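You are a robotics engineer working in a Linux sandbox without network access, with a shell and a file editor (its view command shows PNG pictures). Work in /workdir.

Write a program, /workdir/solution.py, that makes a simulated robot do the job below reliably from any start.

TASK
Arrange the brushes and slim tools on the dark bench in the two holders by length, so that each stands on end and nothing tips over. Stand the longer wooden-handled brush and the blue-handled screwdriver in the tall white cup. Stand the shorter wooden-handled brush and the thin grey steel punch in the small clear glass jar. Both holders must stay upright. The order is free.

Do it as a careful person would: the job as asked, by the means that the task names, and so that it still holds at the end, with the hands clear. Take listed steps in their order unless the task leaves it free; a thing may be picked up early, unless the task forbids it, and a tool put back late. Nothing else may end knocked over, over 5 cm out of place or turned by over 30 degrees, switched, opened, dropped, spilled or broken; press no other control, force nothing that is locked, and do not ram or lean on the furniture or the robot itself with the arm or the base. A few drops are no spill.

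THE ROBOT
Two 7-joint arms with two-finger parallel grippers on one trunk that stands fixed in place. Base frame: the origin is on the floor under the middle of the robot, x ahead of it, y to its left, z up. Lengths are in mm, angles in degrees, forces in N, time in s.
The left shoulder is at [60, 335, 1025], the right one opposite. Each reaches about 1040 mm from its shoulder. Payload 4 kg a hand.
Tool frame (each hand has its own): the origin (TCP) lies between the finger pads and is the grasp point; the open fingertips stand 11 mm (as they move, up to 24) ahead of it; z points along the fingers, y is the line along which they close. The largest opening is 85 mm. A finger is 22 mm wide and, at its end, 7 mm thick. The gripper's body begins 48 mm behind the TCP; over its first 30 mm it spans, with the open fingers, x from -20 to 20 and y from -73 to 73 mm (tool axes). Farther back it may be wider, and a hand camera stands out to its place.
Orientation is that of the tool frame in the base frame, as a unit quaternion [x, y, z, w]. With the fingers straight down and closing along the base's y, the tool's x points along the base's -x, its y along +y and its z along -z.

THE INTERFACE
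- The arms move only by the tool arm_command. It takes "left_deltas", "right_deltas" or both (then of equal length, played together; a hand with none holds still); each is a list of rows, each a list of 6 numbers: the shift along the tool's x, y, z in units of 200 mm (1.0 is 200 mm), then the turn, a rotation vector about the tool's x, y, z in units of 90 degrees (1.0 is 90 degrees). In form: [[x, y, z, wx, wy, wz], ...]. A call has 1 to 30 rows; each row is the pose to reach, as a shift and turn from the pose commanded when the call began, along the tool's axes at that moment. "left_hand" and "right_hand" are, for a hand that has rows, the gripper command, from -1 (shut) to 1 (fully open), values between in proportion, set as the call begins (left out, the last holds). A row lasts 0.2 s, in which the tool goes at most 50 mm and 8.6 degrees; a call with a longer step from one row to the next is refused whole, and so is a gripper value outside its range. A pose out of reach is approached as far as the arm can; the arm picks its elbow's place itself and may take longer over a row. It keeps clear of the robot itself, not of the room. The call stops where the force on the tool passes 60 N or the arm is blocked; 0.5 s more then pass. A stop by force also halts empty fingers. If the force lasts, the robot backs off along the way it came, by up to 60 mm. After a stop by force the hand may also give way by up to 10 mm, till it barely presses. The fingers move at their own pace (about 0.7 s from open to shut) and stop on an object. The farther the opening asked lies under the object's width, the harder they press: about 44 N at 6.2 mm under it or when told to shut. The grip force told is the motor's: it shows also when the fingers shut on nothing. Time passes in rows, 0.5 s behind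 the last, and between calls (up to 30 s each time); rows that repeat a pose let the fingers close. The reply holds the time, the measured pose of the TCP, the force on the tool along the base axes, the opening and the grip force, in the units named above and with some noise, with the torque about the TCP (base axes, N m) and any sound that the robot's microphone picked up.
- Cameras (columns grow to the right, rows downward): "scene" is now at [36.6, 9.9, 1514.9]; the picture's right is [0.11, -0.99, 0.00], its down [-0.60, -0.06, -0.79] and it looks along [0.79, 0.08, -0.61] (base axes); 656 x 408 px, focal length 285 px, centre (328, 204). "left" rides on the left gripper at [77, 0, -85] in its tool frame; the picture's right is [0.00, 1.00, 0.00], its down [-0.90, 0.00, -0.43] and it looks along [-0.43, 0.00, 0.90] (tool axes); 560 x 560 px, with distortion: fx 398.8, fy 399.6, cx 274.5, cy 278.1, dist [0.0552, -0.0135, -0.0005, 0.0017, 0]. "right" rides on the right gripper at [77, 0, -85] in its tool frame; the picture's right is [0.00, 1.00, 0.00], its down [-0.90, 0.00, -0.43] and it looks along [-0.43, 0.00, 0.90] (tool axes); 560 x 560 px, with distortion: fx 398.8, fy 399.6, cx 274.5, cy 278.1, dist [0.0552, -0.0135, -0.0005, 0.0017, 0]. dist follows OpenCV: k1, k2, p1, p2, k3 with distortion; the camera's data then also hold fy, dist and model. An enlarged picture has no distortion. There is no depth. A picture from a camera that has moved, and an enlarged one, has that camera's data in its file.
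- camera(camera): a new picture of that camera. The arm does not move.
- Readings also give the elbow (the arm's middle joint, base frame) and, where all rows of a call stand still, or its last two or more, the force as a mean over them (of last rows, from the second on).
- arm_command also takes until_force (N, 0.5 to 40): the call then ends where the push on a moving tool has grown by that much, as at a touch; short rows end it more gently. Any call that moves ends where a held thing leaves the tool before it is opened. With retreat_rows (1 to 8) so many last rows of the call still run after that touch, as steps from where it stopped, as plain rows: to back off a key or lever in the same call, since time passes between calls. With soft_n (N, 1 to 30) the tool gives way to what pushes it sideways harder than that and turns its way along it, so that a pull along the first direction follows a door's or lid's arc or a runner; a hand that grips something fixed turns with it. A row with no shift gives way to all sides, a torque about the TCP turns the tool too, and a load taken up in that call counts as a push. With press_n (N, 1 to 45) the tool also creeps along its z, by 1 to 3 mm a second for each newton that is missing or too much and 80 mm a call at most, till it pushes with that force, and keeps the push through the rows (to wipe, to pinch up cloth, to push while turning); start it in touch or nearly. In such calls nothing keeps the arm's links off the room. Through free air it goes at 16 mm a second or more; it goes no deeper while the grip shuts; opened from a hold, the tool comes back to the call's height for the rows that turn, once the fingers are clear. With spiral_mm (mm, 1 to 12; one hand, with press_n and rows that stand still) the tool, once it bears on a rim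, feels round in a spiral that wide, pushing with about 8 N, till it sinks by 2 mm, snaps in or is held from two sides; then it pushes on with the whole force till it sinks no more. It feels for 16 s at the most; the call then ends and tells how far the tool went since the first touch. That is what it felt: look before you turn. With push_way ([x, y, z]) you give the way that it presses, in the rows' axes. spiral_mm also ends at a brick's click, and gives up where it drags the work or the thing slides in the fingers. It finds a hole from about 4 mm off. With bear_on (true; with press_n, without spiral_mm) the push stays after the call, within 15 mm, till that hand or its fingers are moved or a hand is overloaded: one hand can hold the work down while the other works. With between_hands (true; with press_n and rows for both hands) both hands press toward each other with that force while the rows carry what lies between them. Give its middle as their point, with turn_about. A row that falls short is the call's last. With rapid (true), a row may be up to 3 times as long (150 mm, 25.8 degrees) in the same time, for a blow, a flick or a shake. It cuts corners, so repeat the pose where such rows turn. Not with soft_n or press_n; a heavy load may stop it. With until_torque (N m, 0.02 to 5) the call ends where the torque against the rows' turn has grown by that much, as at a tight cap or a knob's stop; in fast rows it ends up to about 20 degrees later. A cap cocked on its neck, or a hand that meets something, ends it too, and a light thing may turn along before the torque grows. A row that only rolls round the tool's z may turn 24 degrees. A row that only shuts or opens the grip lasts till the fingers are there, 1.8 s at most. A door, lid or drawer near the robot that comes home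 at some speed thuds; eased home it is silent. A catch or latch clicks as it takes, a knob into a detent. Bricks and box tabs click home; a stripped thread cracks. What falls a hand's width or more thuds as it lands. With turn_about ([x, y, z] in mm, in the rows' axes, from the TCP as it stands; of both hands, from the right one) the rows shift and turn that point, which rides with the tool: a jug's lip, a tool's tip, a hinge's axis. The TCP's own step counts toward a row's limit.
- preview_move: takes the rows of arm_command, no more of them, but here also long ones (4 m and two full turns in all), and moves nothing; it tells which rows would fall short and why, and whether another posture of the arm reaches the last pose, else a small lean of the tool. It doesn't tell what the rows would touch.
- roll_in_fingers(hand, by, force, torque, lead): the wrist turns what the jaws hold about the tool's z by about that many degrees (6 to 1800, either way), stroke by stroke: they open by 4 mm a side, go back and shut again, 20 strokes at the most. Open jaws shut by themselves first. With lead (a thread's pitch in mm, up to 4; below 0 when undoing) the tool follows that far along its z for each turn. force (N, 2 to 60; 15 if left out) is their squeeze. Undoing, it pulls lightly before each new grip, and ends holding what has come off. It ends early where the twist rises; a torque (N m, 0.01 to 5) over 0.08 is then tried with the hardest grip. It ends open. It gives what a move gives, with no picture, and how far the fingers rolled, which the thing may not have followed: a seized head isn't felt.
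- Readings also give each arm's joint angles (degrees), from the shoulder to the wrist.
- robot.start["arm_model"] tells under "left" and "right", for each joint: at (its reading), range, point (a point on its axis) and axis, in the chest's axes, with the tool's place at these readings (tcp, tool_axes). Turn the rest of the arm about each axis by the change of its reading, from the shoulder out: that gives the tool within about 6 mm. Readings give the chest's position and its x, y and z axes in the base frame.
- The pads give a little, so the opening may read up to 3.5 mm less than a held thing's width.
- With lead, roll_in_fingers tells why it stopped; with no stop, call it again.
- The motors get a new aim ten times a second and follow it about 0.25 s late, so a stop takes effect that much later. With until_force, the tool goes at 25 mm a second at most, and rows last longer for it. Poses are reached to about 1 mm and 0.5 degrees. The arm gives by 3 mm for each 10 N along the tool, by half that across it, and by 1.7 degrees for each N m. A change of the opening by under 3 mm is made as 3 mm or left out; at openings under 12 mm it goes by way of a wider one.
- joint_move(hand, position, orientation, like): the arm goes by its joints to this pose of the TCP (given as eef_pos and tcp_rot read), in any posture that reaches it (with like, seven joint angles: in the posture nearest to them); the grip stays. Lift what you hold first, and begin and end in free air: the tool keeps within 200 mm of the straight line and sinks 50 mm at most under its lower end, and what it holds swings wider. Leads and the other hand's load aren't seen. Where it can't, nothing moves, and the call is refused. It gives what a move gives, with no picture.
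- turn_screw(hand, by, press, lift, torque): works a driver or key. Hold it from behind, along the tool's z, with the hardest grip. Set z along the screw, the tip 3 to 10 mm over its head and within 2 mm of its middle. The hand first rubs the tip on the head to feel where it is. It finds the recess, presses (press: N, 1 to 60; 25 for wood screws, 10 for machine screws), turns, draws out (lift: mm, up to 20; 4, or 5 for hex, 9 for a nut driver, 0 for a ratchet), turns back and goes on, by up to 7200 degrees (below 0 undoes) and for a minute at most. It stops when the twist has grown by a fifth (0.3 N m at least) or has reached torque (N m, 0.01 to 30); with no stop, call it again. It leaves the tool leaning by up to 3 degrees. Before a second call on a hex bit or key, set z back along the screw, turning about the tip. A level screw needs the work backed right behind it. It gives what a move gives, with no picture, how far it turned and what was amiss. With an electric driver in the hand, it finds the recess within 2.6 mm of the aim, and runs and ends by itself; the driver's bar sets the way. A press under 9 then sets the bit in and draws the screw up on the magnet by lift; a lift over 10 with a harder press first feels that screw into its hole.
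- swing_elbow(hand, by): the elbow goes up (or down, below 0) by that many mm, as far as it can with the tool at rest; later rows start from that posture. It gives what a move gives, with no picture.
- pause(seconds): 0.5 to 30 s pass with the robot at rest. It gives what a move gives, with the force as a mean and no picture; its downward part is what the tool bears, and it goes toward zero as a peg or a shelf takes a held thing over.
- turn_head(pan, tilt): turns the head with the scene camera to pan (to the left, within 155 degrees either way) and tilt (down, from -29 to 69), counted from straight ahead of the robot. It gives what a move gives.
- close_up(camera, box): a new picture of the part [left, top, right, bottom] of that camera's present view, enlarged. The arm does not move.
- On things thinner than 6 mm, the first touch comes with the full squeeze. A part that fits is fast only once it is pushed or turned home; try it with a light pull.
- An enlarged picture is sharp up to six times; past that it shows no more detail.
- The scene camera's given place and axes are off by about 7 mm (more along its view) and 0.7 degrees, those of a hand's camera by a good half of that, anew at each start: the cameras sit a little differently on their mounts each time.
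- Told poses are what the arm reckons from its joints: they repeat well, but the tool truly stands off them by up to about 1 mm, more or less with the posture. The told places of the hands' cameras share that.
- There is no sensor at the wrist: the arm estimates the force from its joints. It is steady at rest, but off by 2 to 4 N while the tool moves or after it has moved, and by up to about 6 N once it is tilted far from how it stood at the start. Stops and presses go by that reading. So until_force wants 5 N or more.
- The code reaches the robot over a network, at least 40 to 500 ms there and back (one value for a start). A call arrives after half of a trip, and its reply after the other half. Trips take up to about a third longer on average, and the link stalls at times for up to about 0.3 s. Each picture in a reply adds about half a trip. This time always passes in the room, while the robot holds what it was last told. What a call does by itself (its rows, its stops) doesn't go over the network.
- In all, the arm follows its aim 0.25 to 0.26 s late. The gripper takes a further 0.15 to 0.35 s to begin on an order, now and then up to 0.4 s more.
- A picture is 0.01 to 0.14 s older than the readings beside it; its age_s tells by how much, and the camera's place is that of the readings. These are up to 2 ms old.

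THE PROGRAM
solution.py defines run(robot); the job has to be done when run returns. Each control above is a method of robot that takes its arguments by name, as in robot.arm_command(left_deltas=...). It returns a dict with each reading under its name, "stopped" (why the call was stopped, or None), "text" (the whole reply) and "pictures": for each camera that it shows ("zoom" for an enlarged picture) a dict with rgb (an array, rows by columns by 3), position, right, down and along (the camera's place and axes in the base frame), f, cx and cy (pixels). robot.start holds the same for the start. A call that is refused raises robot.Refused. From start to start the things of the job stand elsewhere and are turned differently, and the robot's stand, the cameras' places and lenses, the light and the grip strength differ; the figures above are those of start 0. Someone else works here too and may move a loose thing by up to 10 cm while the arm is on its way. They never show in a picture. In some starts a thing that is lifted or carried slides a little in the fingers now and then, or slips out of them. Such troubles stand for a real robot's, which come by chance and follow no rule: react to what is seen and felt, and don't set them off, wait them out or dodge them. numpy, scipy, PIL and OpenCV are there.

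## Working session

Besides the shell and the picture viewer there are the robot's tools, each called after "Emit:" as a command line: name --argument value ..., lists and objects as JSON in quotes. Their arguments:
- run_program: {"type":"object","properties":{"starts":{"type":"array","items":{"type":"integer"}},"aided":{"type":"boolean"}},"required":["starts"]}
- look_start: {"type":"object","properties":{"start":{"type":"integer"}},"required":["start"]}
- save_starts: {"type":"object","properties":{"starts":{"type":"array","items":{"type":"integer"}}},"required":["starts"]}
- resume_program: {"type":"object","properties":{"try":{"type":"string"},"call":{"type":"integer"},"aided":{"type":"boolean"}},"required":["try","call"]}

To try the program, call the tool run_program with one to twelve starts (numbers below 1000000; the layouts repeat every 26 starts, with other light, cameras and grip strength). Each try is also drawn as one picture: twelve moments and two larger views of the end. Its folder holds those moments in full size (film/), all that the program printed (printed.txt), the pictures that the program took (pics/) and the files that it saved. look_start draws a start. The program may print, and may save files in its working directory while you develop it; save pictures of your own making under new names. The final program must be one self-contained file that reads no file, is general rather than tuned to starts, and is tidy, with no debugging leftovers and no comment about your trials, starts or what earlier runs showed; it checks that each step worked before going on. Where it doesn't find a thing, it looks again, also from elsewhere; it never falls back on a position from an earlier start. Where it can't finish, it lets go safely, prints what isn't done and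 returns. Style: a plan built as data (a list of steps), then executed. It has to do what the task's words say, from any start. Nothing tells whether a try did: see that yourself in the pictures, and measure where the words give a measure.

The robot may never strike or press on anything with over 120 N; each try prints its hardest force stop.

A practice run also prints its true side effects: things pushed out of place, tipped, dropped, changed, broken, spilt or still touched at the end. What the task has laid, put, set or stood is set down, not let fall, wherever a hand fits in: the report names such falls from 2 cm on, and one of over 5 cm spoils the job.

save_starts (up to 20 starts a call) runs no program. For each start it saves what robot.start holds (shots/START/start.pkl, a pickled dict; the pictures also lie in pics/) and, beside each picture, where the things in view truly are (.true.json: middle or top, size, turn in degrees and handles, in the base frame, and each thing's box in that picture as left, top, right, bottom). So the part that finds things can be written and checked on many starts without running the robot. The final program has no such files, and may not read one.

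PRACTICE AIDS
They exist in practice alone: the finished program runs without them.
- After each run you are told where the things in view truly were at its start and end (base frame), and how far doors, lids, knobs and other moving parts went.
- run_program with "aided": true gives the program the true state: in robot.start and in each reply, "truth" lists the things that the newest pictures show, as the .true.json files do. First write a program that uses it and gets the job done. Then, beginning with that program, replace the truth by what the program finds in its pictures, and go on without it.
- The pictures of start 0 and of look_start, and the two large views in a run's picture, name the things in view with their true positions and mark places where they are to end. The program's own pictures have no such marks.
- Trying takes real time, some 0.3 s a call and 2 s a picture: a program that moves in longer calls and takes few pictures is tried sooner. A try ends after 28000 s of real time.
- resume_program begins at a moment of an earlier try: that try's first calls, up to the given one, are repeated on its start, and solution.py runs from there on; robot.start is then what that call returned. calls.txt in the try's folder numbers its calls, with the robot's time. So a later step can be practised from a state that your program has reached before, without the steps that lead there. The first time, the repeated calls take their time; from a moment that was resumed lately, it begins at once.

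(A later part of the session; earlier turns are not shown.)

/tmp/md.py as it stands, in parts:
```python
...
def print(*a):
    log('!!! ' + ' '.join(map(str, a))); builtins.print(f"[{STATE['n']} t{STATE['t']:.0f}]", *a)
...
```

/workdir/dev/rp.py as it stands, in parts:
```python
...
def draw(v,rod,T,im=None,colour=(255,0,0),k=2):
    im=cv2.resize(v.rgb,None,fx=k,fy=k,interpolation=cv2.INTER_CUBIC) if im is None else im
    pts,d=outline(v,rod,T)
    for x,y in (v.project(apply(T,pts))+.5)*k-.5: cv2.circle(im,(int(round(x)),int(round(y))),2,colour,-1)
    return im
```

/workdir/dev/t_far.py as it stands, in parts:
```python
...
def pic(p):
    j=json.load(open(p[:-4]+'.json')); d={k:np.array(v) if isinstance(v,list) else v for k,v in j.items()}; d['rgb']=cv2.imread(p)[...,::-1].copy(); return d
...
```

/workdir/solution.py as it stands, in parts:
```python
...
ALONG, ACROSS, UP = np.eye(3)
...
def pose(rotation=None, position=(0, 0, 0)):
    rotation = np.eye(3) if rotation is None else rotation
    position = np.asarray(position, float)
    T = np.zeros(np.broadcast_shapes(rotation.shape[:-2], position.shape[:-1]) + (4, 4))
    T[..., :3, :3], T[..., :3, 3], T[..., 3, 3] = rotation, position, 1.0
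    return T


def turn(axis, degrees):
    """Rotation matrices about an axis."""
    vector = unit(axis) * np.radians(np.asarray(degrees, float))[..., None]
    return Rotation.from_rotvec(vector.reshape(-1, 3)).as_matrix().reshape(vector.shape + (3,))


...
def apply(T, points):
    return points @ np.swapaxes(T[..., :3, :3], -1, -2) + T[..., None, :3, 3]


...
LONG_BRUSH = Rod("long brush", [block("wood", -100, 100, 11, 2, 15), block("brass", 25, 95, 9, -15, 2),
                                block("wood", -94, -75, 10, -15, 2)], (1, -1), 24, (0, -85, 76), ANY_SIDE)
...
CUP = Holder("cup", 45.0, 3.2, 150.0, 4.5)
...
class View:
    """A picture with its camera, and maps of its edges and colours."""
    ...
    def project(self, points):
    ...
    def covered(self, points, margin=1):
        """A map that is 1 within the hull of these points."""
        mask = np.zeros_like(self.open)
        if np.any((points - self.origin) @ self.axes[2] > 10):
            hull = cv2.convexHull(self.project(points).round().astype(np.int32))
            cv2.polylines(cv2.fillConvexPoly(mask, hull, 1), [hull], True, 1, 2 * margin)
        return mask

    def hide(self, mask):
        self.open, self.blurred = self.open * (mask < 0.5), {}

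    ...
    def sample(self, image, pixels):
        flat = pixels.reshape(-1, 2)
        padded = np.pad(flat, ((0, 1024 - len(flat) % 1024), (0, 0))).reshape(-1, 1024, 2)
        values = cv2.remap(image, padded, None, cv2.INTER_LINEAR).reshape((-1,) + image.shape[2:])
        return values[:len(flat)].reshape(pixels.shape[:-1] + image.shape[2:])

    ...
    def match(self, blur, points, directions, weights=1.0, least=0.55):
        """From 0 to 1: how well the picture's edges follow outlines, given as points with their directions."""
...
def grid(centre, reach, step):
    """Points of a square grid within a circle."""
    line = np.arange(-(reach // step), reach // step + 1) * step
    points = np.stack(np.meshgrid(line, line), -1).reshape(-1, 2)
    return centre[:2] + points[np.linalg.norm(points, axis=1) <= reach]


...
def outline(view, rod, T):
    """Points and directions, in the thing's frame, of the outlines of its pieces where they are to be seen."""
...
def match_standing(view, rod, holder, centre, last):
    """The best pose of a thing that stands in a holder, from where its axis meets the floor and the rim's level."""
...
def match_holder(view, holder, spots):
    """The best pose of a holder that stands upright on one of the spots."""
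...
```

```bash
cd /workdir; cat dev/p3_vision.py; cat dev/rp.py; cat dev/t_stand.py
```

```text
# ---------------------------------------------------------------- matching shapes to pictures

OPPONENTS = np.array([[1 / 3, 1, 0], [1 / 3, -1, 1], [1 / 3, 0, -1]], np.float32)  # brightness, red, yellow
TINTS = {"wood": lambda light, warmth: 0.6 * light + 3.0 * warmth,
         "blue": lambda light, warmth: -1.2 * warmth,
         "dark": lambda light, warmth: -2.2 * light - 2.8 * np.abs(warmth)}


def camera_pose(picture):
    return pose(np.column_stack([picture[name] for name in ("right", "down", "along")]), picture["position"])


class View:
    """A picture with its camera, and maps of its edges and colours."""

    def __init__(self, picture, shift=0.0):
        self.origin, self.axes = picture["position"] + np.asarray(shift), camera_pose(picture)[:3, :3].T
        self.focal = np.array([picture["f"], picture.get("fy", picture["f"])])
        self.centre = np.array([picture["cx"], picture["cy"]]) - 0.5
        self.dist = picture.get("dist", np.zeros(5))
        self.colours = cv2.GaussianBlur(np.log(picture["rgb"].astype(np.float32) + 10) @ OPPONENTS, (0, 0), 1.0)
        self.open = np.ones(self.colours.shape[:2], np.float32)
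        dy, dx = np.gradient(self.colours, axis=(0, 1))
        grain = np.median(dx ** 2 + dy ** 2, axis=(0, 1)) + 1e-6
        xx, yy, xy = ((a * b / grain).sum(-1) for a, b in ((dx, dx), (dy, dy), (dx, dy)))
        self.edges = np.dstack([yy - xx, -2 * xy]) / (cv2.dilate(xx + yy, np.ones((5, 5))) + 20)[..., None]
        self.blurred = {}

    def project(self, points):
        p = ((points - self.origin) @ self.axes.T).astype(np.float32)
        x, y = (np.clip(p[..., i] / np.maximum(p[..., 2], 1), -2, 2) for i in (0, 1))
        if self.dist.any():
            k1, k2, p1, p2, _ = self.dist.tolist()
            r2 = np.minimum(x * x + y * y, 1.5)
            scale = 1 + r2 * (k1 + k2 * r2) + 2 * p1 * y + 2 * p2 * x
            x, y = x * scale + p2 * r2, y * scale + p1 * r2
        return np.stack([x, y], -1) * self.focal.astype(np.float32) + self.centre.astype(np.float32)

    def scale(self, point):
        """Pixels for each mm at a point."""
        return self.focal[0] / max((point - self.origin) @ self.axes[2], 50)

    def covered(self, points, margin=1):
        """A map that is 1 within the hull of these points."""
        mask = np.zeros_like(self.open)
        if np.any((points - self.origin) @ self.axes[2] > 10):
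            hull = cv2.convexHull(self.project(points).round().astype(np.int32))
            cv2.polylines(cv2.fillConvexPoly(mask, hull, 1), [hull], True, 1, 2 * margin)
        return mask

    def hide(self, mask):
        self.open, self.blurred = self.open * (mask < 0.5), {}

    def hide_thing(self, thing, T, margin):
        """Hide a holder or a rod at this pose, and so many mm round it."""
        for piece in thing.parts if thing.name in RODS else [thing]:
            self.hide(self.covered(apply(T, piece.corners), 1 + int(margin * self.scale(T[:3, 3]))))

    def sample(self, image, pixels):
        flat = pixels.reshape(-1, 2)
        padded = np.pad(flat, ((0, 1024 - len(flat) % 1024), (0, 0))).reshape(-1, 1024, 2)
        values = cv2.remap(image, padded, None, cv2.INTER_LINEAR).reshape((-1,) + image.shape[2:])
        return values[:len(flat)].reshape(pixels.shape[:-1] + image.shape[2:])

    def sees(self, points):
        return self.sample(self.open, self.project(points)) > 0.5

    def tint(self, rod, near):
        """From 0 to 1: where stripes of a thing's width, at the distance of this point, stand out in its colour."""
        width = rod.width * self.scale(near)
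        stripes = TINTS[rod.colour](self.colours[..., 0], self.colours[..., 1] + self.colours[..., 2])
        for operation, size in ((cv2.MORPH_TOPHAT, 1.7 * width + 4), (cv2.MORPH_CLOSE, 0.8 * width * (rod is PUNCH))):
            stripes = cv2.morphologyEx(stripes, operation, np.ones((int(size) | 1,) * 2))
        if rod is SHORT_BRUSH:  # a gaudy yellow handle is not wood
            stripes *= cv2.erode(np.uint8(self.colours[..., 2] < 0.95), np.ones((int(30 * self.scale(near)) | 1,) * 2))
        return cv2.GaussianBlur(np.clip(1.4 * stripes - 0.4, 0, 1), (0, 0), width / 9) * self.open

    def plain(self, points, reach):
        """A map that is 0 within reach of all that is brighter or more colourful than the bench at these points."""
        reach *= self.scale(points.mean(0))
        excess = self.colours - np.median(self.sample(self.colours, self.project(points)), 0)
        plain = (excess[..., 0] < 0.5) & (np.linalg.norm(excess[..., 1:], axis=-1) < 0.35)
        return cv2.erode(plain.astype(np.float32), np.ones((2 * int(reach) + 1,) * 2))

    def match(self, blur, points, directions, weights=1.0, least=0.55):
        """From 0 to 1: how well the picture's edges follow outlines, given as points with their directions."""
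        if blur not in self.blurred:
            maps = np.dstack([self.edges * self.open[..., None], self.open])
            self.blurred[blur] = cv2.GaussianBlur(maps, (0, 0), blur) if blur else maps
        pixels = self.project(points)
        x, y = np.moveaxis(unit(self.project(points + directions) - pixels), -1, 0)
        a, b, seen = np.moveaxis(self.sample(self.blurred[blur], pixels), -1, 0)
        weights = np.broadcast_to(weights, seen.shape)
        along = np.sum(weights * (a * (x * x - y * y) + b * 2 * x * y), -1)
        return along / np.maximum(np.sum(weights * seen, -1), least * weights.sum(-1))


def climb(score, start, spread, blurs, count=96):
    """Improve parameters by sampling ever closer round the best ones, on ever sharper edges."""
    chance = np.random.default_rng(0)
    best, scatter = np.array(start, float), np.diag(np.square(spread, dtype=float))
    for blur in blurs:
        steps = chance.standard_normal((count // 2, len(best))) @ np.linalg.cholesky(scatter).T
        steps = np.vstack([steps, -steps])
        steps = steps[np.argsort(-score(best + steps, blur))[:count // 8]]
        best, scatter = best + steps.mean(0), 0.25 * scatter + 0.75 * steps.T @ steps / len(steps)
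    return best


ROUGH, FINE = (3, 3, 3, 1.5, 1.5, 1.5), (1.5, 1.5, 1.5, 0, 0, 0, 0, 0, 0, 0)


def grid(centre, reach, step):
    """Points of a square grid within a circle."""
    line = np.arange(-(reach // step), reach // step + 1) * step
    points = np.stack(np.meshgrid(line, line), -1).reshape(-1, 2)
    return centre[:2] + points[np.linalg.norm(points, axis=1) <= reach]


def distinct(guesses, scores, spread, count):
    """The best guesses that differ from each other by more than the spread."""
    guesses, picked = guesses[np.argsort(-scores)[:4000]], []
    while len(guesses) and len(picked) < count:
        picked.append(guesses[0])
        guesses = guesses[np.any(np.abs(guesses - guesses[0]) > spread, axis=1)]
    return picked


def outline(view, rod, T):
    """Points and directions, in the thing's frame, of the outlines of its pieces where they are to be seen."""
    eye, samples = apply(np.linalg.inv(T), view.origin[None])[0], []
    for part in rod.parts:
        pixels = view.project(apply(T, part.corners))
        hull = cv2.convexHull(pixels, returnPoints=False)[:, 0]
        lines = np.array([[*(a + share * (b - a)), *unit(b - a)] for i, j in zip(hull, np.roll(hull, 1))
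                          for a, b in [part.corners[[i, j]]]
                          for share in np.linspace(0, 1, 1 + int(1.3 * np.linalg.norm(pixels[i] - pixels[j]) ** 0.5))[1:-1]]
                         ).reshape(-1, 6)
        for other in rod.parts:
            if other is not part:
                lines = lines[~other.hides(eye, lines[:, :3], 0.4 if other.colour == part.colour else -0.4)]
        samples.append(lines)
    return np.hsplit(np.vstack(samples), 2)


def refine(view, rod, place, start, spread, blurs, doubt=np.inf):
    """Fit a thing's outline to the edges; place turns numbers into poses. Gives the match and the numbers."""
    points, directions = outline(view, rod, place(start))
    if not len(points):
        return 0.0, start

    def score(numbers, blur):
        T = place(numbers)
        match = view.match(blur, apply(T, points), directions @ np.swapaxes(T[..., :3, :3], -1, -2))
        return match - 0.03 * np.log1p(np.sum((numbers / doubt) ** 2, -1)) / (1 + blur)

    best = climb(score, start, spread, blurs)
    return score(best, 0), best


def search(view, rod, tint, place, guesses, spread, tries, variants, hints=()):
    """Pick guesses by colour, then fit them and the hints to the edges. Gives the best one's quality and pose."""
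    def painted(numbers):
        pixels = view.project(apply(place(numbers), rod.stations))
        return view.sample(tint, pixels) @ rod.paint / np.maximum(view.sample(view.open, pixels) @ rod.paint.clip(0), 0.55)

    def quality(match, numbers, handicap):
        if rod is PUNCH:  # seen end on, it cannot be told from the dark spots in the glass
            T = place(numbers)
            match *= min(np.linalg.norm(np.cross(T[:3, 0], unit(T[:3, 3] - view.origin))) / 0.25, 1)
        return match * np.clip(0.3 + painted(numbers), 0.3, 1) - handicap, numbers, handicap

    scores = np.concatenate([painted(some) for some in np.array_split(guesses, 1 + len(guesses) // 20000)])
    picked = np.unique([guess for apartness, count in ((2.5, tries), (6, tries), (20, 3))
                        for guess in distinct(guesses, scores, apartness * spread, count)], axis=0)
    fits = [quality(*refine(view, rod, place, numbers, spread, ROUGH), handicap)
            for guess in [*picked, *hints] for numbers, handicap in variants(guess)]
    for count, share, blurs in ((10, 0.8, ROUGH), (5, 0.5, FINE)):
        fits = [quality(*refine(view, rod, place, numbers, spread * share, blurs), handicap)
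                for _, numbers, handicap in sorted(fits, key=lambda fit: -fit[0])[:count]]
    best = max(fits, key=lambda fit: fit[0])
    return best[0], place(best[1])


def match_lying(view, rod, spots, last):
    """The best pose of a thing that lies with a point of its body over one of the spots; last is its former pose."""
    anchor = rod.stations[rod.paint > 0][np.sum(rod.paint > 0) // 2]
    points = lifted(spots, rod.lying([0, 0, 0, 0])[2, 3] + anchor[2])
    points = points[view.sees(points)]
    if not len(points):
        return 0.0, None
    tint = view.tint(rod, points.mean(0)) * (view.plain(points, 8) if rod is PUNCH else 1)
    strength = view.sample(tint, view.project(points))
    points = points[np.argsort(-strength)[:min(1200, np.sum(strength > 0.15))]]
    if not len(points):
        return 0.0, None
    yaws = np.tile(np.arange(0, 180, 5.0), len(points))
    middles = np.repeat(points, 36, axis=0) - anchor[0] * heading(yaws)
    guesses = np.column_stack([middles[:, :2], yaws, 0 * yaws])
    hints, pointing = ([], UP) if last is None else ([np.array([*last[:2, 3], bearing(last[:3, 0]), 0])], last[:3, 0])

    def variants(numbers):
        flipped = numbers + [*(2 * anchor[0] * heading(numbers[2])[:2]), 180, 0]
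        return [(n + [0, 0, 0, roll], 0.04 * (roll > 0) + 0.06 * (heading(n[2]) @ pointing < 0))
                for n in (numbers, flipped) for roll in rod.rolls]

    return search(view, rod, tint, rod.lying, guesses, np.array([4, 4, 3, 1e-3]), 16 // len(rod.rolls), variants, hints)


def match_standing(view, rod, holder, centre, last):
    """The best pose of a thing that stands in a holder, from where its axis meets the floor and the rim's level."""
    def place(numbers):
        foot, up = centre + lifted(numbers[..., :2]), unit(lifted(numbers[..., 2:4] - numbers[..., :2], holder.height))
        R = axes(up, heading(numbers[..., 4])) @ turn(ACROSS, 90 * np.sign(numbers[..., 5]))
        return rod.resting(R, foot + up * rod.length / 2 - R[..., 2] * rod.stations[0, 2], BENCH + holder.floor)

    def variants(numbers):
        spins = (0, 30) if rod in SIX_SIDED else range(0, 360, 45)
        return [(np.array([*numbers[:4], bearing(last[:3, 2]) + spin, foot]), 0) for spin in spins for foot in rod.feet]

    def likelihood(fit):
        """The quality of a fit, less if it reaches through the wall or does not lean on it."""
        points = apply(fit[1], rod.skin) - centre
        play = holder.bore - np.hypot(*points[points[:, 2] < holder.height, :2].T).max()
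        return fit[0] - 0.01 * np.clip(abs(play) - 3, 0, 10)

    feet, rims = (grid(np.zeros(2), holder.bore - 3, holder.bore / count) for count in (4.5, 8))
    guesses = np.array([[*foot, *rim, 0, 1] for foot in feet for rim in rims])
    middle = apply(last, rod.stations[:1] * UP)[0] - centre
    former = middle + np.outer(np.array([holder.floor, holder.height]) - middle[2], last[:3, 0] * np.sign(last[2, 0]))
    # Colour does not tell a lean along the line of sight, so the far rim, the near rim and the middle each get a try.
    sides = np.sign(guesses[:, 2:4] @ (centre - view.origin)[:2]) * (np.hypot(*guesses[:, 2:4].T) > holder.bore - 12)
    groups = [guesses[sides == side] for side in (1, -1, 0)] + [np.array([[*former[:, :2].ravel(), 0, 1]])]
    spread, tint = np.array([3, 3, 2, 2, 15, 1e-3]), view.tint(rod, centre + UP * rod.length / 2)
    tries = 8 if rod in SIX_SIDED else 4
    return max((search(view, rod, tint, place, group, spread, tries, variants) for group in groups), key=likelihood)


def holder_outline(view, holder, spots):
    """Points, directions and weights on the rim, floor, base and sides of a holder that stands on each spot."""
    base = lifted(spots, BENCH)
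    away = view.origin - base
    facing, distance = bearing(away)[..., None], np.linalg.norm(away[..., :2], axis=-1, keepdims=True)
    side, aslant = np.degrees(np.arccos(np.minimum(holder.radius / distance, 1))), distance > 1.4 * holder.radius
    circle, shares = facing + np.arange(0, 360, 12.0), np.linspace(0.1, 0.9, 10)
    curves = [(circle, holder.radius, holder.height, 1), (circle + 6, holder.bore, holder.height, 1),
              (circle, holder.bore, holder.floor, holder is JAR),
              (facing + side * (2 * shares - 1), holder.radius, 0, aslant)]
    points = [base[..., None, :] + radius * heading(angles) + UP * height for angles, radius, height, _ in curves]
    directions = [heading(curve[0] + 90) for curve in curves]
    weights = [np.ones_like(curve[0]) * curve[3] for curve in curves]
    for angle in (facing + side, facing - side):
        points.append(base[..., None, :] + holder.radius * heading(angle) + np.outer(shares, UP * holder.height))
        directions.append(np.zeros_like(points[-1]) + UP)
        weights.append(weights[3])
    return np.concatenate(points, -2), np.concatenate(directions, -2), np.concatenate(weights, -1)


def match_holder(view, holder, spots):
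    """The best pose of a holder that stands upright on one of the spots."""
    def score(numbers, blur):
        return view.match(blur, *holder_outline(view, holder, numbers))

    if not len(spots):
        return 0.0, None
    scores = np.concatenate([score(some, 1.5) for some in np.array_split(spots, 1 + len(spots) // 5000)])
    fits = [climb(score, spot, [1.5, 1.5], FINE, 32) for spot in distinct(spots, scores, 6, 5)]
    best = max(fits, key=lambda spot: score(spot, 0))
    return score(best, 0), pose(None, [*best, BENCH])


def match_mount(view, tool, opening):
    """How far the hand's camera truly sits from its told place, in the tool frame, going by the pads' edges."""
    edges = [((11, 7.3, -5), (11, 7.3, -36.5)), ((11, 2.1, -5), (11, 2.1, -36.5)), ((11, 2.1, -36.5), (11, 7.3, -36.5)),
             ((-9.9, 0, -5), (-9.9, 0, -36.5)), ((-6, 0, 0), (6, 0, 0)), ((10.3, 1, -1), (10.3, 6, -1))]
    points = np.vstack([np.linspace(a, b, 9)[1:-1] for a, b in edges]) + [0, opening / 2, fingertip(opening)]
    directions = np.repeat([unit(np.subtract(b, a)) for a, b in edges], 7, axis=0)
    points, directions = (np.vstack([v, v * [1, -1, 1]]) for v in (points, directions))

    def score(shifts, blur):
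        return view.match(blur, apply(tool, points - shifts[..., None, :]), directions @ tool[:3, :3].T)

    guesses = np.array(list(itertools.product(np.arange(-10.5, 11, 1.5), repeat=3)))
    best = climb(score, guesses[np.argmax(score(guesses, 3))], [1.2] * 3, FINE)
    return score(best, 0), best


def hide_fingers(view, tool, opening):
    tip, y = fingertip(opening), opening / 2
    finger = np.array([(11, y, tip), (-11, y, tip), (11, y + 14, tip), (-11, y, tip - 40), (19, y + 3, -45),
                       (19, y + 60, -25), (19, y + 40, -70), (-19, y, -70)])
    for side in (1, -1):
        view.hide(view.covered(apply(tool, finger * [1, side, 1]), 4))


def match_held(view, tool, load):
    """The pose in the tool frame of a thing that may have slid between the pads since it was last seen."""
    normal = np.cross(load.grip[:3, 0], ACROSS)

    def place(numbers):
        return tool @ pose(turn(ACROSS, numbers[..., 3]) @ turn(normal, numbers[..., 4]), numbers[..., :3]) @ load.grip

    def best_of(starts, share, blurs):
        spread, doubt = share * np.array([1.5, 0.5, 1.5, 2, 0.4]), np.array([1.5, 1.5, 1.5, 2.5, 1.5])
        return max((refine(view, load.rod, place, start, spread, blurs, doubt) for start in starts), key=lambda fit: fit[0])

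    numbers = best_of(np.outer([0, -7, 7, -16, 16, -28, 28, -42, 42], [0, 0, 0, 1.0, 0]), 1, ROUGH + FINE)[1]
    lengthwise = turn(ACROSS, numbers[3]) @ load.grip[:3, 0]
    match, numbers = best_of(numbers + np.outer([0, -6, 6, -13, 13], [*lengthwise, 0, 0]), 0.6, FINE)
    return match, np.linalg.inv(tool) @ place(numbers)


def mosaic(tiles):
    """One picture out of equally enlarged parts of the same view."""
    corners = -np.array([(tile["cx"], tile["cy"]) for tile in tiles])
    offsets, (height, width, _) = (corners - corners.min(0)).round().astype(int), tiles[0]["rgb"].shape
    rgb = np.zeros((offsets[:, 1].max() + height, offsets[:, 0].max() + width, 3), np.uint8)
    for tile, (x, y) in zip(tiles, offsets):
        rgb[y:y + height, x:x + width] = tile["rgb"]
    return dict(tiles[0], rgb=rgb, cx=-corners[:, 0].min(), cy=-corners[:, 1].min())
"""Replay helper: views from a dev run's replies.pkl"""
import sys,pickle; sys.path.insert(0,'/tmp'); sys.path.insert(0,'/workdir/dev')
from m import *
NAMES={'paste brush':'short brush','brass brush':'long brush','pin punch':'punch','screwdriver':'screwdriver','catch jar':'jar','condensate cup':'cup'}
class Run:
    def __init__(s,name):
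        s.R=pickle.load(open(f'/workdir/runs/{name}/replies.pkl','rb')); s.tic={}; s.mount={}
        st=s.R[0][2]
        for h in HANDS:
            p=s.pic(0,h); T=pose(Rotation.from_quat(st[h+'_tcp_rot']).as_matrix(),st[h+'_eef_pos'])
            s.tic[h]=np.linalg.inv(camera_pose(p))@T; s.mount[h]=match_mount(View(p),T,st[h+'_width'])[1]
    def pic(s,i,cam=None):
        P=s.R[i][2]['pictures']; p=P[cam] if cam else list(P.values())[0]
        return dict(p,rgb=cv2.imdecode(p['rgb'],1))
    def last(s,i,key):
        while isinstance(s.R[i][2],str) or key not in s.R[i][2]: i-=1
        return s.R[i][2][key]
    def view(s,i):
        h=s.R[i][1]['camera']; p=s.pic(i); tool=camera_pose(p)@s.tic[h]
        v=View(p,tool[:3,:3]@s.mount[h]); hide_fingers(v,tool,s.last(i,h+'_width')); v.rgb=p['rgb']; v.tool=tool
        return v
    def truth(s,i): return {NAMES[t['name']]:t for t in s.R[i][2].get('truth',[]) if t['name'] in NAMES}
def draw(v,rod,T,im=None,colour=(255,0,0),k=2):
    im=cv2.resize(v.rgb,None,fx=k,fy=k,interpolation=cv2.INTER_CUBIC) if im is None else im
    pts,d=outline(v,rod,T)
    for x,y in (v.project(apply(T,pts))+.5)*k-.5: cv2.circle(im,(int(round(x)),int(round(y))),2,colour,-1)
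    return im
"""Evaluate match_standing on stand.pkl:  t_stand.py MODULE 'long brush,short brush' [all]"""
import sys,pickle,time,importlib; sys.path[:0]=['/tmp','/workdir/dev']
from multiprocessing import Pool
import numpy as np,cv2
M=importlib.import_module(sys.argv[1]); which=sys.argv[2].split(',')
D=pickle.load(open('/workdir/dev/stand.pkl','rb'))
def view(d):
    v=M.View(dict(d['pic'],rgb=cv2.imdecode(d['pic']['rgb'],1)),d['tool'][:3,:3]@d['mount']); M.hide_fingers(v,d['tool'],85.)
    h=M.HOLDERS[d['holder']]
    if h is M.CUP: v.hide(v.covered(M.apply(d['T'],h.corners))-v.covered(M.apply(d['T'],h.rim)))
    return v,h
def one(d):
    v,h=view(d); out=[]
    for n,t in d['truth'].items():
        if n not in which and not any(x in which for x in list(d['truth'])[1:]): continue
        t0=time.process_time(); q,T=M.match_standing(v,M.RODS[n],h,d['T'][:3,3],d['last'].get(n,M.pose(M.turn(M.ACROSS,90),d['T'][:3,3]+[0,0,90]))); dt=time.process_time()-t0
        e=(T[:2,3]-d['T'][:2,3])-(np.array(t['centre'][:2])-d['near'][:2])
        out.append(dict(tag=d['tag'],rod=n,n=len(d['truth']),q=q,e=np.linalg.norm(e),dt=dt,T=T,dtilt=np.degrees(np.arccos(T[2,2]))-t.get('tilt',np.nan)))
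        v.hide_thing(M.RODS[n],T,1)
    return out
if __name__=='__main__':
    S=[d for d in D if any(n in which for n in d['truth']) and ('all' in sys.argv or len(d['truth'])==1)]
    with Pool(2) as p: R=[r for o in p.map(one,S,2) for r in o]
    pickle.dump(R,open(f'/tmp/stand_{sys.argv[1]}.pkl','wb'))
    for n in which:
      for k in (1,2):
        r=[x for x in R if x['rod']==n and x['n']==k]
        if not r: continue
        print(n,k,len(r),'err',np.percentile([x['e'] for x in r],[50,75,90,97,100]).round(1),'q',np.percentile([x['q'] for x in r],[0,3,10,50,90]).round(2),'dtilt',np.nanpercentile(np.abs([x['dtilt'] for x in r]),[50,90,100]).round(1),'t',np.mean([x['dt'] for x in r]).round(1))
        print('    ',[(x['tag'],round(float(x['q']),2),round(x['e'])) for x in r if x['e']>(6 if 'brush' in n else 15)])
```

```bash
cd /workdir; python3 - <<'E'
import cv2,numpy as np,glob
d='runs/035_start41/pics/'
names=['236_right','240_right','245_right','248_right','254_right','282_right','287_right','289_right','292_right','298_right','301_right','307_right','309_right','311_right','322_right','326_right','328_right','332_right','335_right','341_right','358_right','361_right','364_right','367_right','444_right','447_right','450_right','453_right']
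t=[]
for n in names:
    im=cv2.resize(cv2.imread(d+n+'.png'),(280,280)); cv2.putText(im,n,(5,20),0,0.6,(255,255,255),2); t.append(im)
cv2.imwrite('v/a.png',np.vstack([np.hstack(t[i:i+7]) for i in range(0,28,7)]))
E
sed -n 225,345p runs/035_start41/calls.txt | cut -c1-110 | head -130
```

```text
225 561.3 s camera
226 567.6 s joint_move
227 571.9 s joint_move
228 575.1 s arm_command
229 577.2 s arm_command
230 579.4 s arm_command
231 581.5 s arm_command
232 584.3 s arm_command
233 586.3 s joint_move
234 588.4 s joint_move
235 589.9 s joint_move
236 592.0 s arm_command
237 592.3 s camera
238 595.3 s joint_move
239 597.2 s joint_move
240 598.6 s joint_move
241 598.9 s camera
242 602.1 s joint_move
243 602.5 s camera
244 605.8 s arm_command
245 607.9 s arm_command
246 608.3 s camera
247 612.1 s arm_command
248 613.8 s arm_command
249 615.9 s arm_command
250 617.7 s arm_command
251 619.6 s arm_command
252 620.0 s camera
253 624.9 s joint_move
254 628.6 s joint_move
255 629.0 s camera
256 632.3 s joint_move
257 636.0 s joint_move
258 639.7 s joint_move
259 643.4 s joint_move
260 643.8 s camera
261 646.4 s arm_command
262 646.8 s camera
263 652.6 s arm_command
264 653.0 s camera
265 658.3 s arm_command
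266 660.4 s arm_command
267 663.5 s arm_command
268 665.3 s arm_command
269 668.4 s arm_command
270 670.2 s joint_move
271 673.9 s joint_move
272 677.5 s joint_move
273 679.9 s arm_command
274 680.2 s camera
275 682.9 s joint_move
276 686.3 s joint_move
277 689.7 s joint_move
278 690.1 s camera
279 700.1 s joint_move
280 700.4 s camera
281 708.7 s joint_move
282 712.4 s joint_move
283 712.8 s camera
284 717.1 s joint_move
285 719.4 s joint_move
286 719.8 s camera
287 722.8 s joint_move
288 725.3 s joint_move
289 727.8 s joint_move
290 730.2 s joint_move
291 731.6 s joint_move
292 732.0 s camera
293 735.8 s joint_move
294 738.9 s joint_move
295 742.0 s joint_move
296 745.2 s joint_move
297 748.2 s joint_move
298 748.6 s camera
299 749.3 s close_up
300 749.8 s close_up
301 750.4 s close_up
302 750.9 s close_up
303 751.4 s close_up
304 752.0 s close_up
305 755.9 s joint_move
306 758.5 s joint_move
307 761.6 s joint_move
308 761.9 s camera
309 766.8 s joint_move
310 768.7 s joint_move
311 769.0 s camera
312 773.2 s joint_move
313 775.8 s joint_move
314 776.2 s camera
315 780.5 s joint_move
316 782.5 s joint_move
317 782.8 s camera
318 786.8 s joint_move
319 789.0 s joint_move
320 791.1 s joint_move
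321 794.3 s joint_move
322 796.9 s joint_move
323 799.4 s joint_move
324 799.8 s camera
325 804.6 s joint_move
326 806.6 s joint_move
327 807.0 s camera
328 811.7 s joint_move
329 814.2 s joint_move
330 816.6 s joint_move
331 820.0 s joint_move
332 822.5 s joint_move
333 825.1 s joint_move
334 825.5 s camera
335 830.6 s joint_move
336 834.1 s joint_move
337 837.5 s joint_move
338 837.9 s camera
339 842.5 s joint_move
340 842.8 s camera
341 848.9 s joint_move
342 853.3 s joint_move
343 857.7 s joint_move
344 858.1 s camera
345 863.3 s joint_move
```

View /workdir/v/a.png

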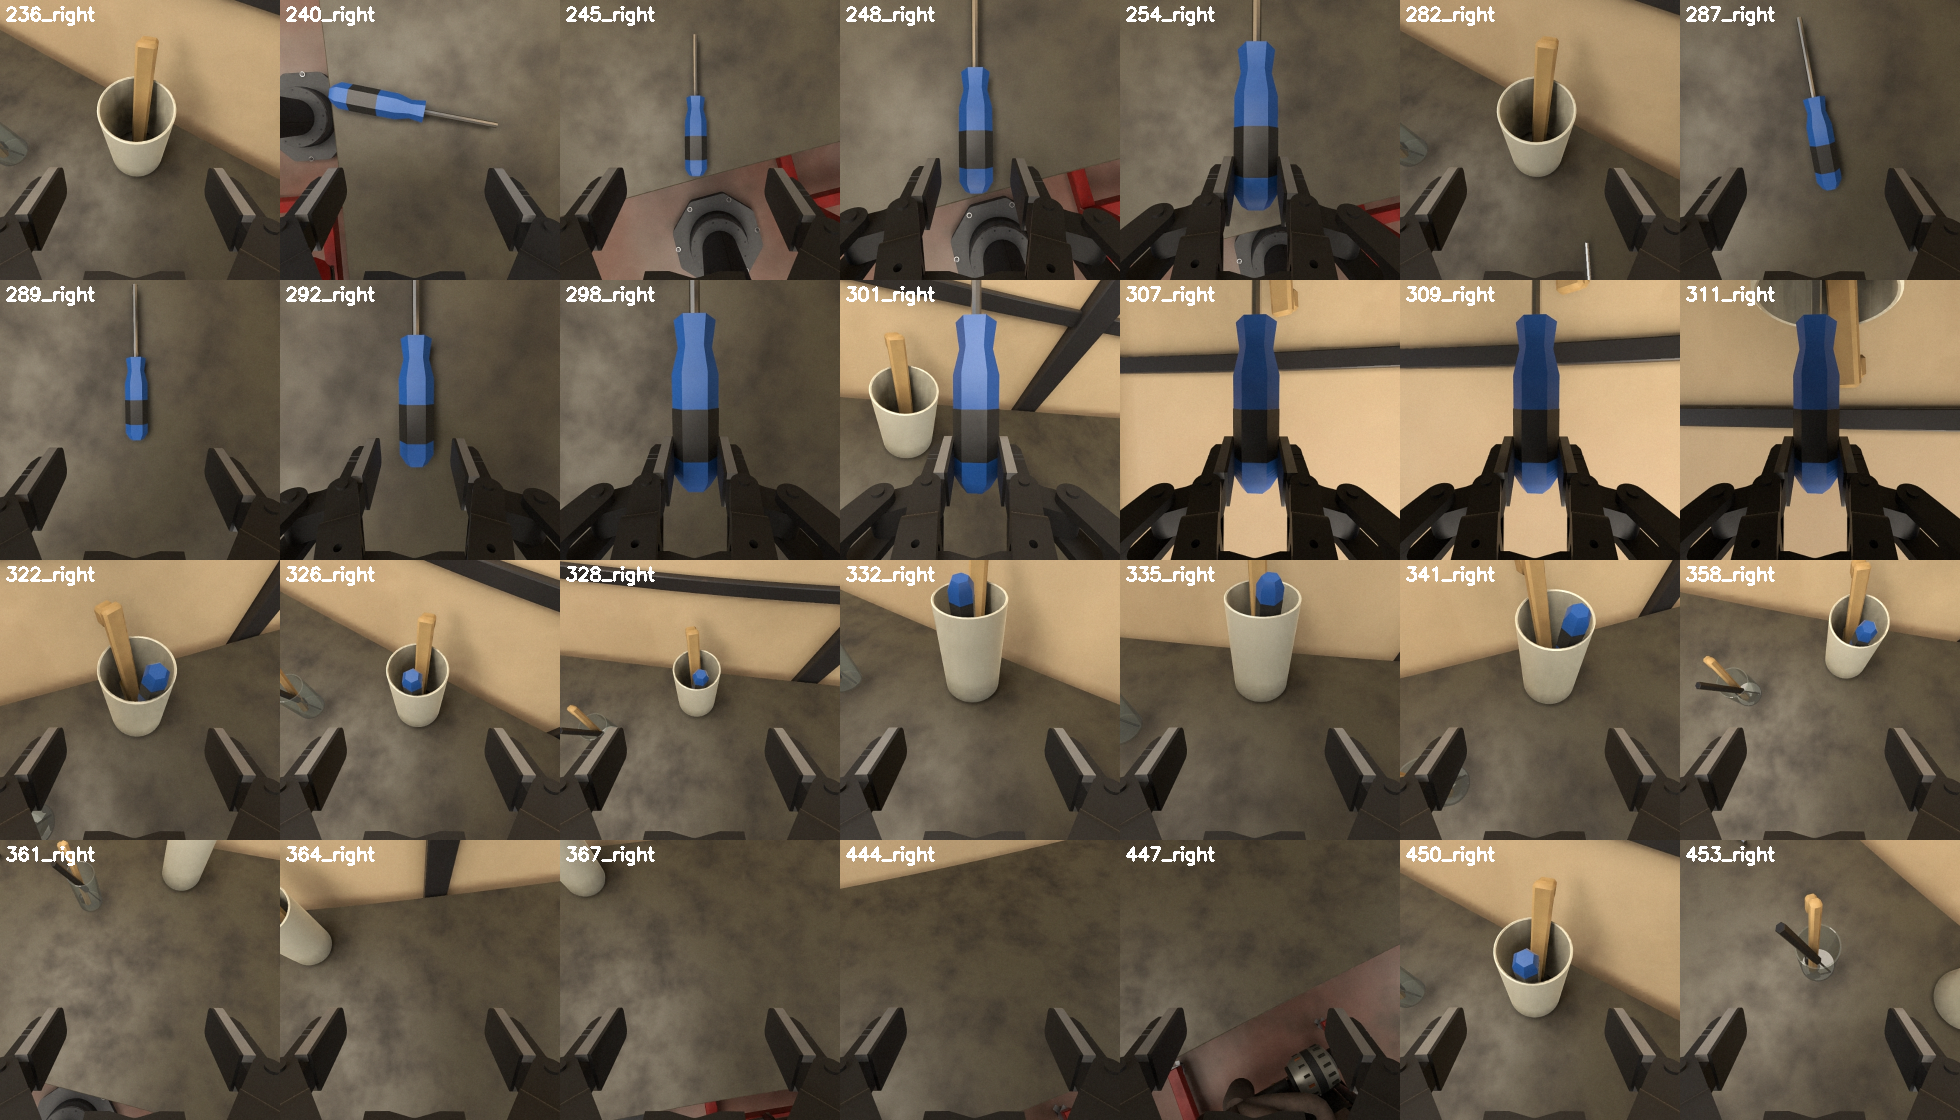

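```bash
cd /workdir; cat runs/035_start41/pics/450_right.json; echo; sed -n 1,200p dev/t_far.py; grep -n "class World" -A95 dev/p4_plan.py | head -130
```

```text
{"position": [882.5, -284.8, 1204.7], "right": [0.5284, -0.8489, 0.0011], "down": [-0.7761, -0.4835, -0.405], "along": [0.3443, 0.2132, -0.9144], "f": 398.8, "cx": 274.5, "cy": 278.1, "fy": 399.6, "dist": [0.0552, -0.0135, -0.0005, 0.0017, 0], "model": "radial", "age_s": 0.04}
import sys,json,glob,pickle,numpy as np,cv2
sys.path.insert(0,'/tmp'); sys.path.insert(0,'/workdir/dev')
from m import *
def pic(p):
    j=json.load(open(p[:-4]+'.json')); d={k:np.array(v) if isinstance(v,list) else v for k,v in j.items()}; d['rgb']=cv2.imread(p)[...,::-1].copy(); return d
def state(run,s,cup,sd):
    start=pickle.load(open(f'/workdir/shots/{s}/start.pkl','rb'))
    w=World(); w.bench=Bench(View(start['pictures']['scene']))
    pics=[p for p in sorted(glob.glob(f'/workdir/runs/{run:03d}_start{s}/pics/*.png')) if 'left' in p or 'right' in p]
    v=View(pic(pics[-2]))
    q,T=match_holder(v,CUP,grid(np.array(cup,float),20,1)); w.put('cup',T,SHARP)
    v.hide(v.covered(apply(T,CUP.corners))-v.covered(apply(T,CUP.rim)))
    q2,B=match_standing(v,LONG_BRUSH,CUP,T[:3,3]); w.put('long brush',B,SHARP); w.inside['long brush']='cup'
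    w.put('screwdriver',SCREWDRIVER.lying([*sd,0]),SHARP)
    print(s,'cup',q.round(2),T[:3,3].round(),'brush',round(q2,2),B[:3,3].round(),B[:3,0].round(2),B[:3,2].round(2))
    return w
if __name__=='__main__':
  W={}
  for s,cup,sd in ((24,(984,-248),(607,-252,158)),(25,(1010,-83),(585,281,108))):
    w=W[s]=state(32,s,cup,sd); lying=w.places['screwdriver']; centre=w.places['cup'][:3,3]
    print(' dist',{h:np.linalg.norm((centre-SHOULDER[h])[:2]).round() for h in HANDS},'wall',w.bench.to_wall(centre).round())
    print(' costs',insertion_costs(SCREWDRIVER,lying,CUP,w))
    for tilt in TILTS+(0,):
        load=nominal_load(SCREWDRIVER,lying,Style('right',1,tilt))[2]
        out=[]
        for f in (0,8,-8,16,-16,25,-25):
            facing=bearing(centre-SHOULDER['right'])+f
            hover,deep=standing(load,facing,centre,CUP.top+15),standing(load,facing,centre,BENCH+12.5)
            poses=[shifted(hover,-45*heading(facing))]+list(between(hover,deep,5))
            out.append(round(float(best_posture('right',poses,w.without('screwdriver'))[0]),1))
        way=plan_insertion('right',load,CUP,w)
        print('  tilt',tilt,out,'hover',hover[:3,3].round(),'thorough:',way and (round(way.cost,1),round(way.slack,1)))
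  pickle.dump(W,open('/tmp/far.pkl','wb'))
```

```bash
cd /workdir; grep -n "class World" -A85 solution.py; cat > dev/t_41.py <<'E'
import sys; sys.path[:0]=['/tmp','/workdir/dev']
from t_far import *
from rp import draw
def go(run,start,names,cup,last):
    ims=[]
    for n in names:
        p=pic(f'/workdir/runs/{run:03d}_start{start}/pics/{n}.png'); v=View(p); v.rgb=p['rgb']
        q,T=match_holder(v,CUP,grid(np.array(cup,float),20,1))
        v.hide(v.covered(apply(T,CUP.corners))-v.covered(apply(T,CUP.rim)))
        L=last if last is not None else pose(turn(ACROSS,90),T[:3,3]+[0,0,90])
        q2,B=match_standing(v,LONG_BRUSH,CUP,T[:3,3],L)
        tint=v.tint(LONG_BRUSH,T[:3,3]+UP*100); px=v.project(apply(B,LONG_BRUSH.stations))
        painted=v.sample(tint,px)@LONG_BRUSH.paint/max(v.sample(v.open,px)@LONG_BRUSH.paint.clip(0),.55)
        pts,d=outline(v,LONG_BRUSH,B); m=v.match(0,apply(B,pts),d@B[:3,:3].T)
        print(n,'cup',round(q,2),T[:2,3].round(),'brush q',round(q2,2),'edges',round(float(m),2),'paint',round(float(painted),2),B[:3,3].round(),B[:3,0].round(2))
        if last is None: last=B
        ims.append(np.vstack([cv2.resize(draw(v,LONG_BRUSH,B)[...,::-1].copy(),(400,400)),cv2.resize(cv2.cvtColor((tint*255).astype(np.uint8),cv2.COLOR_GRAY2BGR),(400,400))]))
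    cv2.imwrite('/workdir/v/a.png',np.hstack(ims))
if __name__=='__main__':
    go(35,41,['236_right','322_right','326_right','328_right','450_right'],(981,-219),None)
E
OMP_NUM_THREADS=1 python3 dev/t_41.py
```

```text
353:class World:
354-    """Where things are believed to be."""
355-    places: dict = field(default_factory=dict)   # name: pose (a holder's frame is the middle of its base)
356-    doubt: dict = field(default_factory=dict)    # name: how far the place may be off
357-    inside: dict = field(default_factory=dict)   # name of a rod: name of the holder it stands in
358-    limbs: dict = field(default_factory=dict)    # hand: its shoulder, elbow, wrist and TCP
359-    bench: object = None
360-
361-    def contents(self, name):
362-        return [rod for rod, holder in self.inside.items() if holder == name and rod in self.places]
363-
364-    def is_sharp(self, *names):
365-        return all(self.doubt.get(name) == SHARP for name in names)
366-
367-    def loosen(self, *names):
368-        """Have these things looked at again before their places are relied on."""
369-        self.doubt.update({name: LOOSE for name in names if self.is_sharp(name)})
370-
371-    def put(self, name, T, doubt):
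372-        """Note a thing's place on the bench; what stands in it goes along."""
373-        for rod in self.contents(name):
374-            shift = T[:3, 3] - self.places[name][:3, 3]
375-            self.places[rod] = shifted(self.places[rod], shift)
376-            if np.linalg.norm(shift) > LOOSE:
377-                self.doubt[rod] = LOOSE
378-        self.places[name], self.doubt[name] = T, doubt
379-        self.inside.pop(name, None)
380-
381-    def let_go(self, load, tool, doubt):
382-        """Note where a load ends when it leaves the fingers: in a holder under its foot, or else on the bench."""
383-        name, T, foot = load.rod.name, tool @ load.grip, apply(tool, load.foot_point()[None])[0]
384-        for holder in HOLDERS.values():
385-            if holder.name in self.places and np.linalg.norm((foot - self.places[holder.name][:3, 3])[:2]) < holder.bore:
386-                self.put(name, load.rod.resting(T[:3, :3], T[:3, 3], BENCH + holder.floor), doubt)
387-                self.inside[name] = holder.name
388-                return
389-        self.put(name, load.rod.lying([*T[:2, 3], bearing(T[:3, 0]), 0]), doubt)
390-
391-    def without(self, *names):
392-        return replace(self, places={n: T for n, T in self.places.items() if n not in names})
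393-
394-    def clearance(self, centres, radii):
395-        """Least distance of sets of balls (last axis but one) to the things."""
396-        least = np.full(centres.shape[:-1], 1000.0)
397-        for name, T in self.places.items():
398-            if name in HOLDERS:
399-                h = HOLDERS[name]
400-                across = np.linalg.norm(centres[..., :2] - T[:2, 3], axis=-1) - h.radius + h.wall / 2
401-                distance = np.hypot(across, np.maximum(centres[..., 2] - h.top + h.wall / 2, 0)) - h.wall / 2
402-            else:
403-                rod = RODS[name]
404-                distance = np.min([segment_distance(centres, *apply(T, ends)) - r
405-                                   for ends, r in zip(rod.capsules, rod.capsule_radii)], 0)
406-            least = np.minimum(least, distance - self.doubt.get(name, 0))
407-        return (least - radii).min(-1)
408-
409-    def clear_of(self, poses, beads):
410-        """Least distance to the things of balls that ride along these poses."""
411-        return self.clearance(apply(poses, beads[:, :3]), beads[:, 3]).min()
412-
413-    def berth(self, centres, radii):
414-        """Least distance to the space round the holders that is better kept clear of."""
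415-        least = np.full(centres.shape[:-1], 1000.0)
416-        for name in self.places.keys() & HOLDERS.keys():
417-            h = HOLDERS[name]
418-            top = BENCH + max([h.height] + [h.floor + RODS[rod].length for rod in self.contents(name)])
419-            across = np.linalg.norm(centres[..., :2] - self.places[name][:2, 3], axis=-1) - h.radius - BERTH
420-            least = np.minimum(least, np.maximum(across, centres[..., 2] - top))
421-        return (least - radii).min(-1)
422-
423-    def peril(self, points):
424-        """From 0 to 1: how readily a thing that falls from these points would leave the bench or hit a holder."""
425-        leeway = self.bench.inset(points).clip(0)
426-        for name in self.places.keys() & HOLDERS.keys():
427-            leeway = np.minimum(leeway, np.linalg.norm(points[..., :2] - self.places[name][:2, 3], axis=-1) + 60)
428-        return np.exp(-leeway / (0.4 * (points[..., 2] - BENCH).clip(0) + 10))
429-
430-    def room(self, centres, radii):
431-        """Least distance to the things, the bench top, the wall behind it and the robot's trunk and head."""
432-        trunk = segment_distance(centres, np.array([-20.0, 0, 800]), np.array([-20.0, 0, 1520])) - 130
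433-        fixed = np.minimum(centres[..., 2] - BENCH, trunk)
434-        if self.bench:
435-            fixed = np.minimum(fixed, self.bench.to_wall(centres))
436-        return np.minimum((fixed - radii).min(-1), self.clearance(centres, radii))
437-
438-    def off_the_robot(self, hand, centres, radii):
236_right cup 0.57 [ 985. -216.] brush q 0.61 edges 0.61 paint 0.78 [1015. -207.  956.] [0.35 0.15 0.93]
322_right cup 0.44 [ 986. -218.] brush q 0.51 edges 0.51 paint 0.69 [1021. -210.  963.] [-0.14 -0.08 -0.99]
326_right cup 0.55 [ 985. -216.] brush q 0.35 edges 0.47 paint 0.45 [1014. -208.  955.] [0.4  0.15 0.91]
328_right cup 0.51 [ 987. -217.] brush q 0.35 edges 0.49 paint 0.41 [1015. -209.  954.] [0.43 0.12 0.9 ]
450_right cup 0.54 [ 985. -216.] brush q 0.39 edges 0.51 paint 0.43 [1019. -205.  963.] [-0.13 -0.04 -0.99]
```

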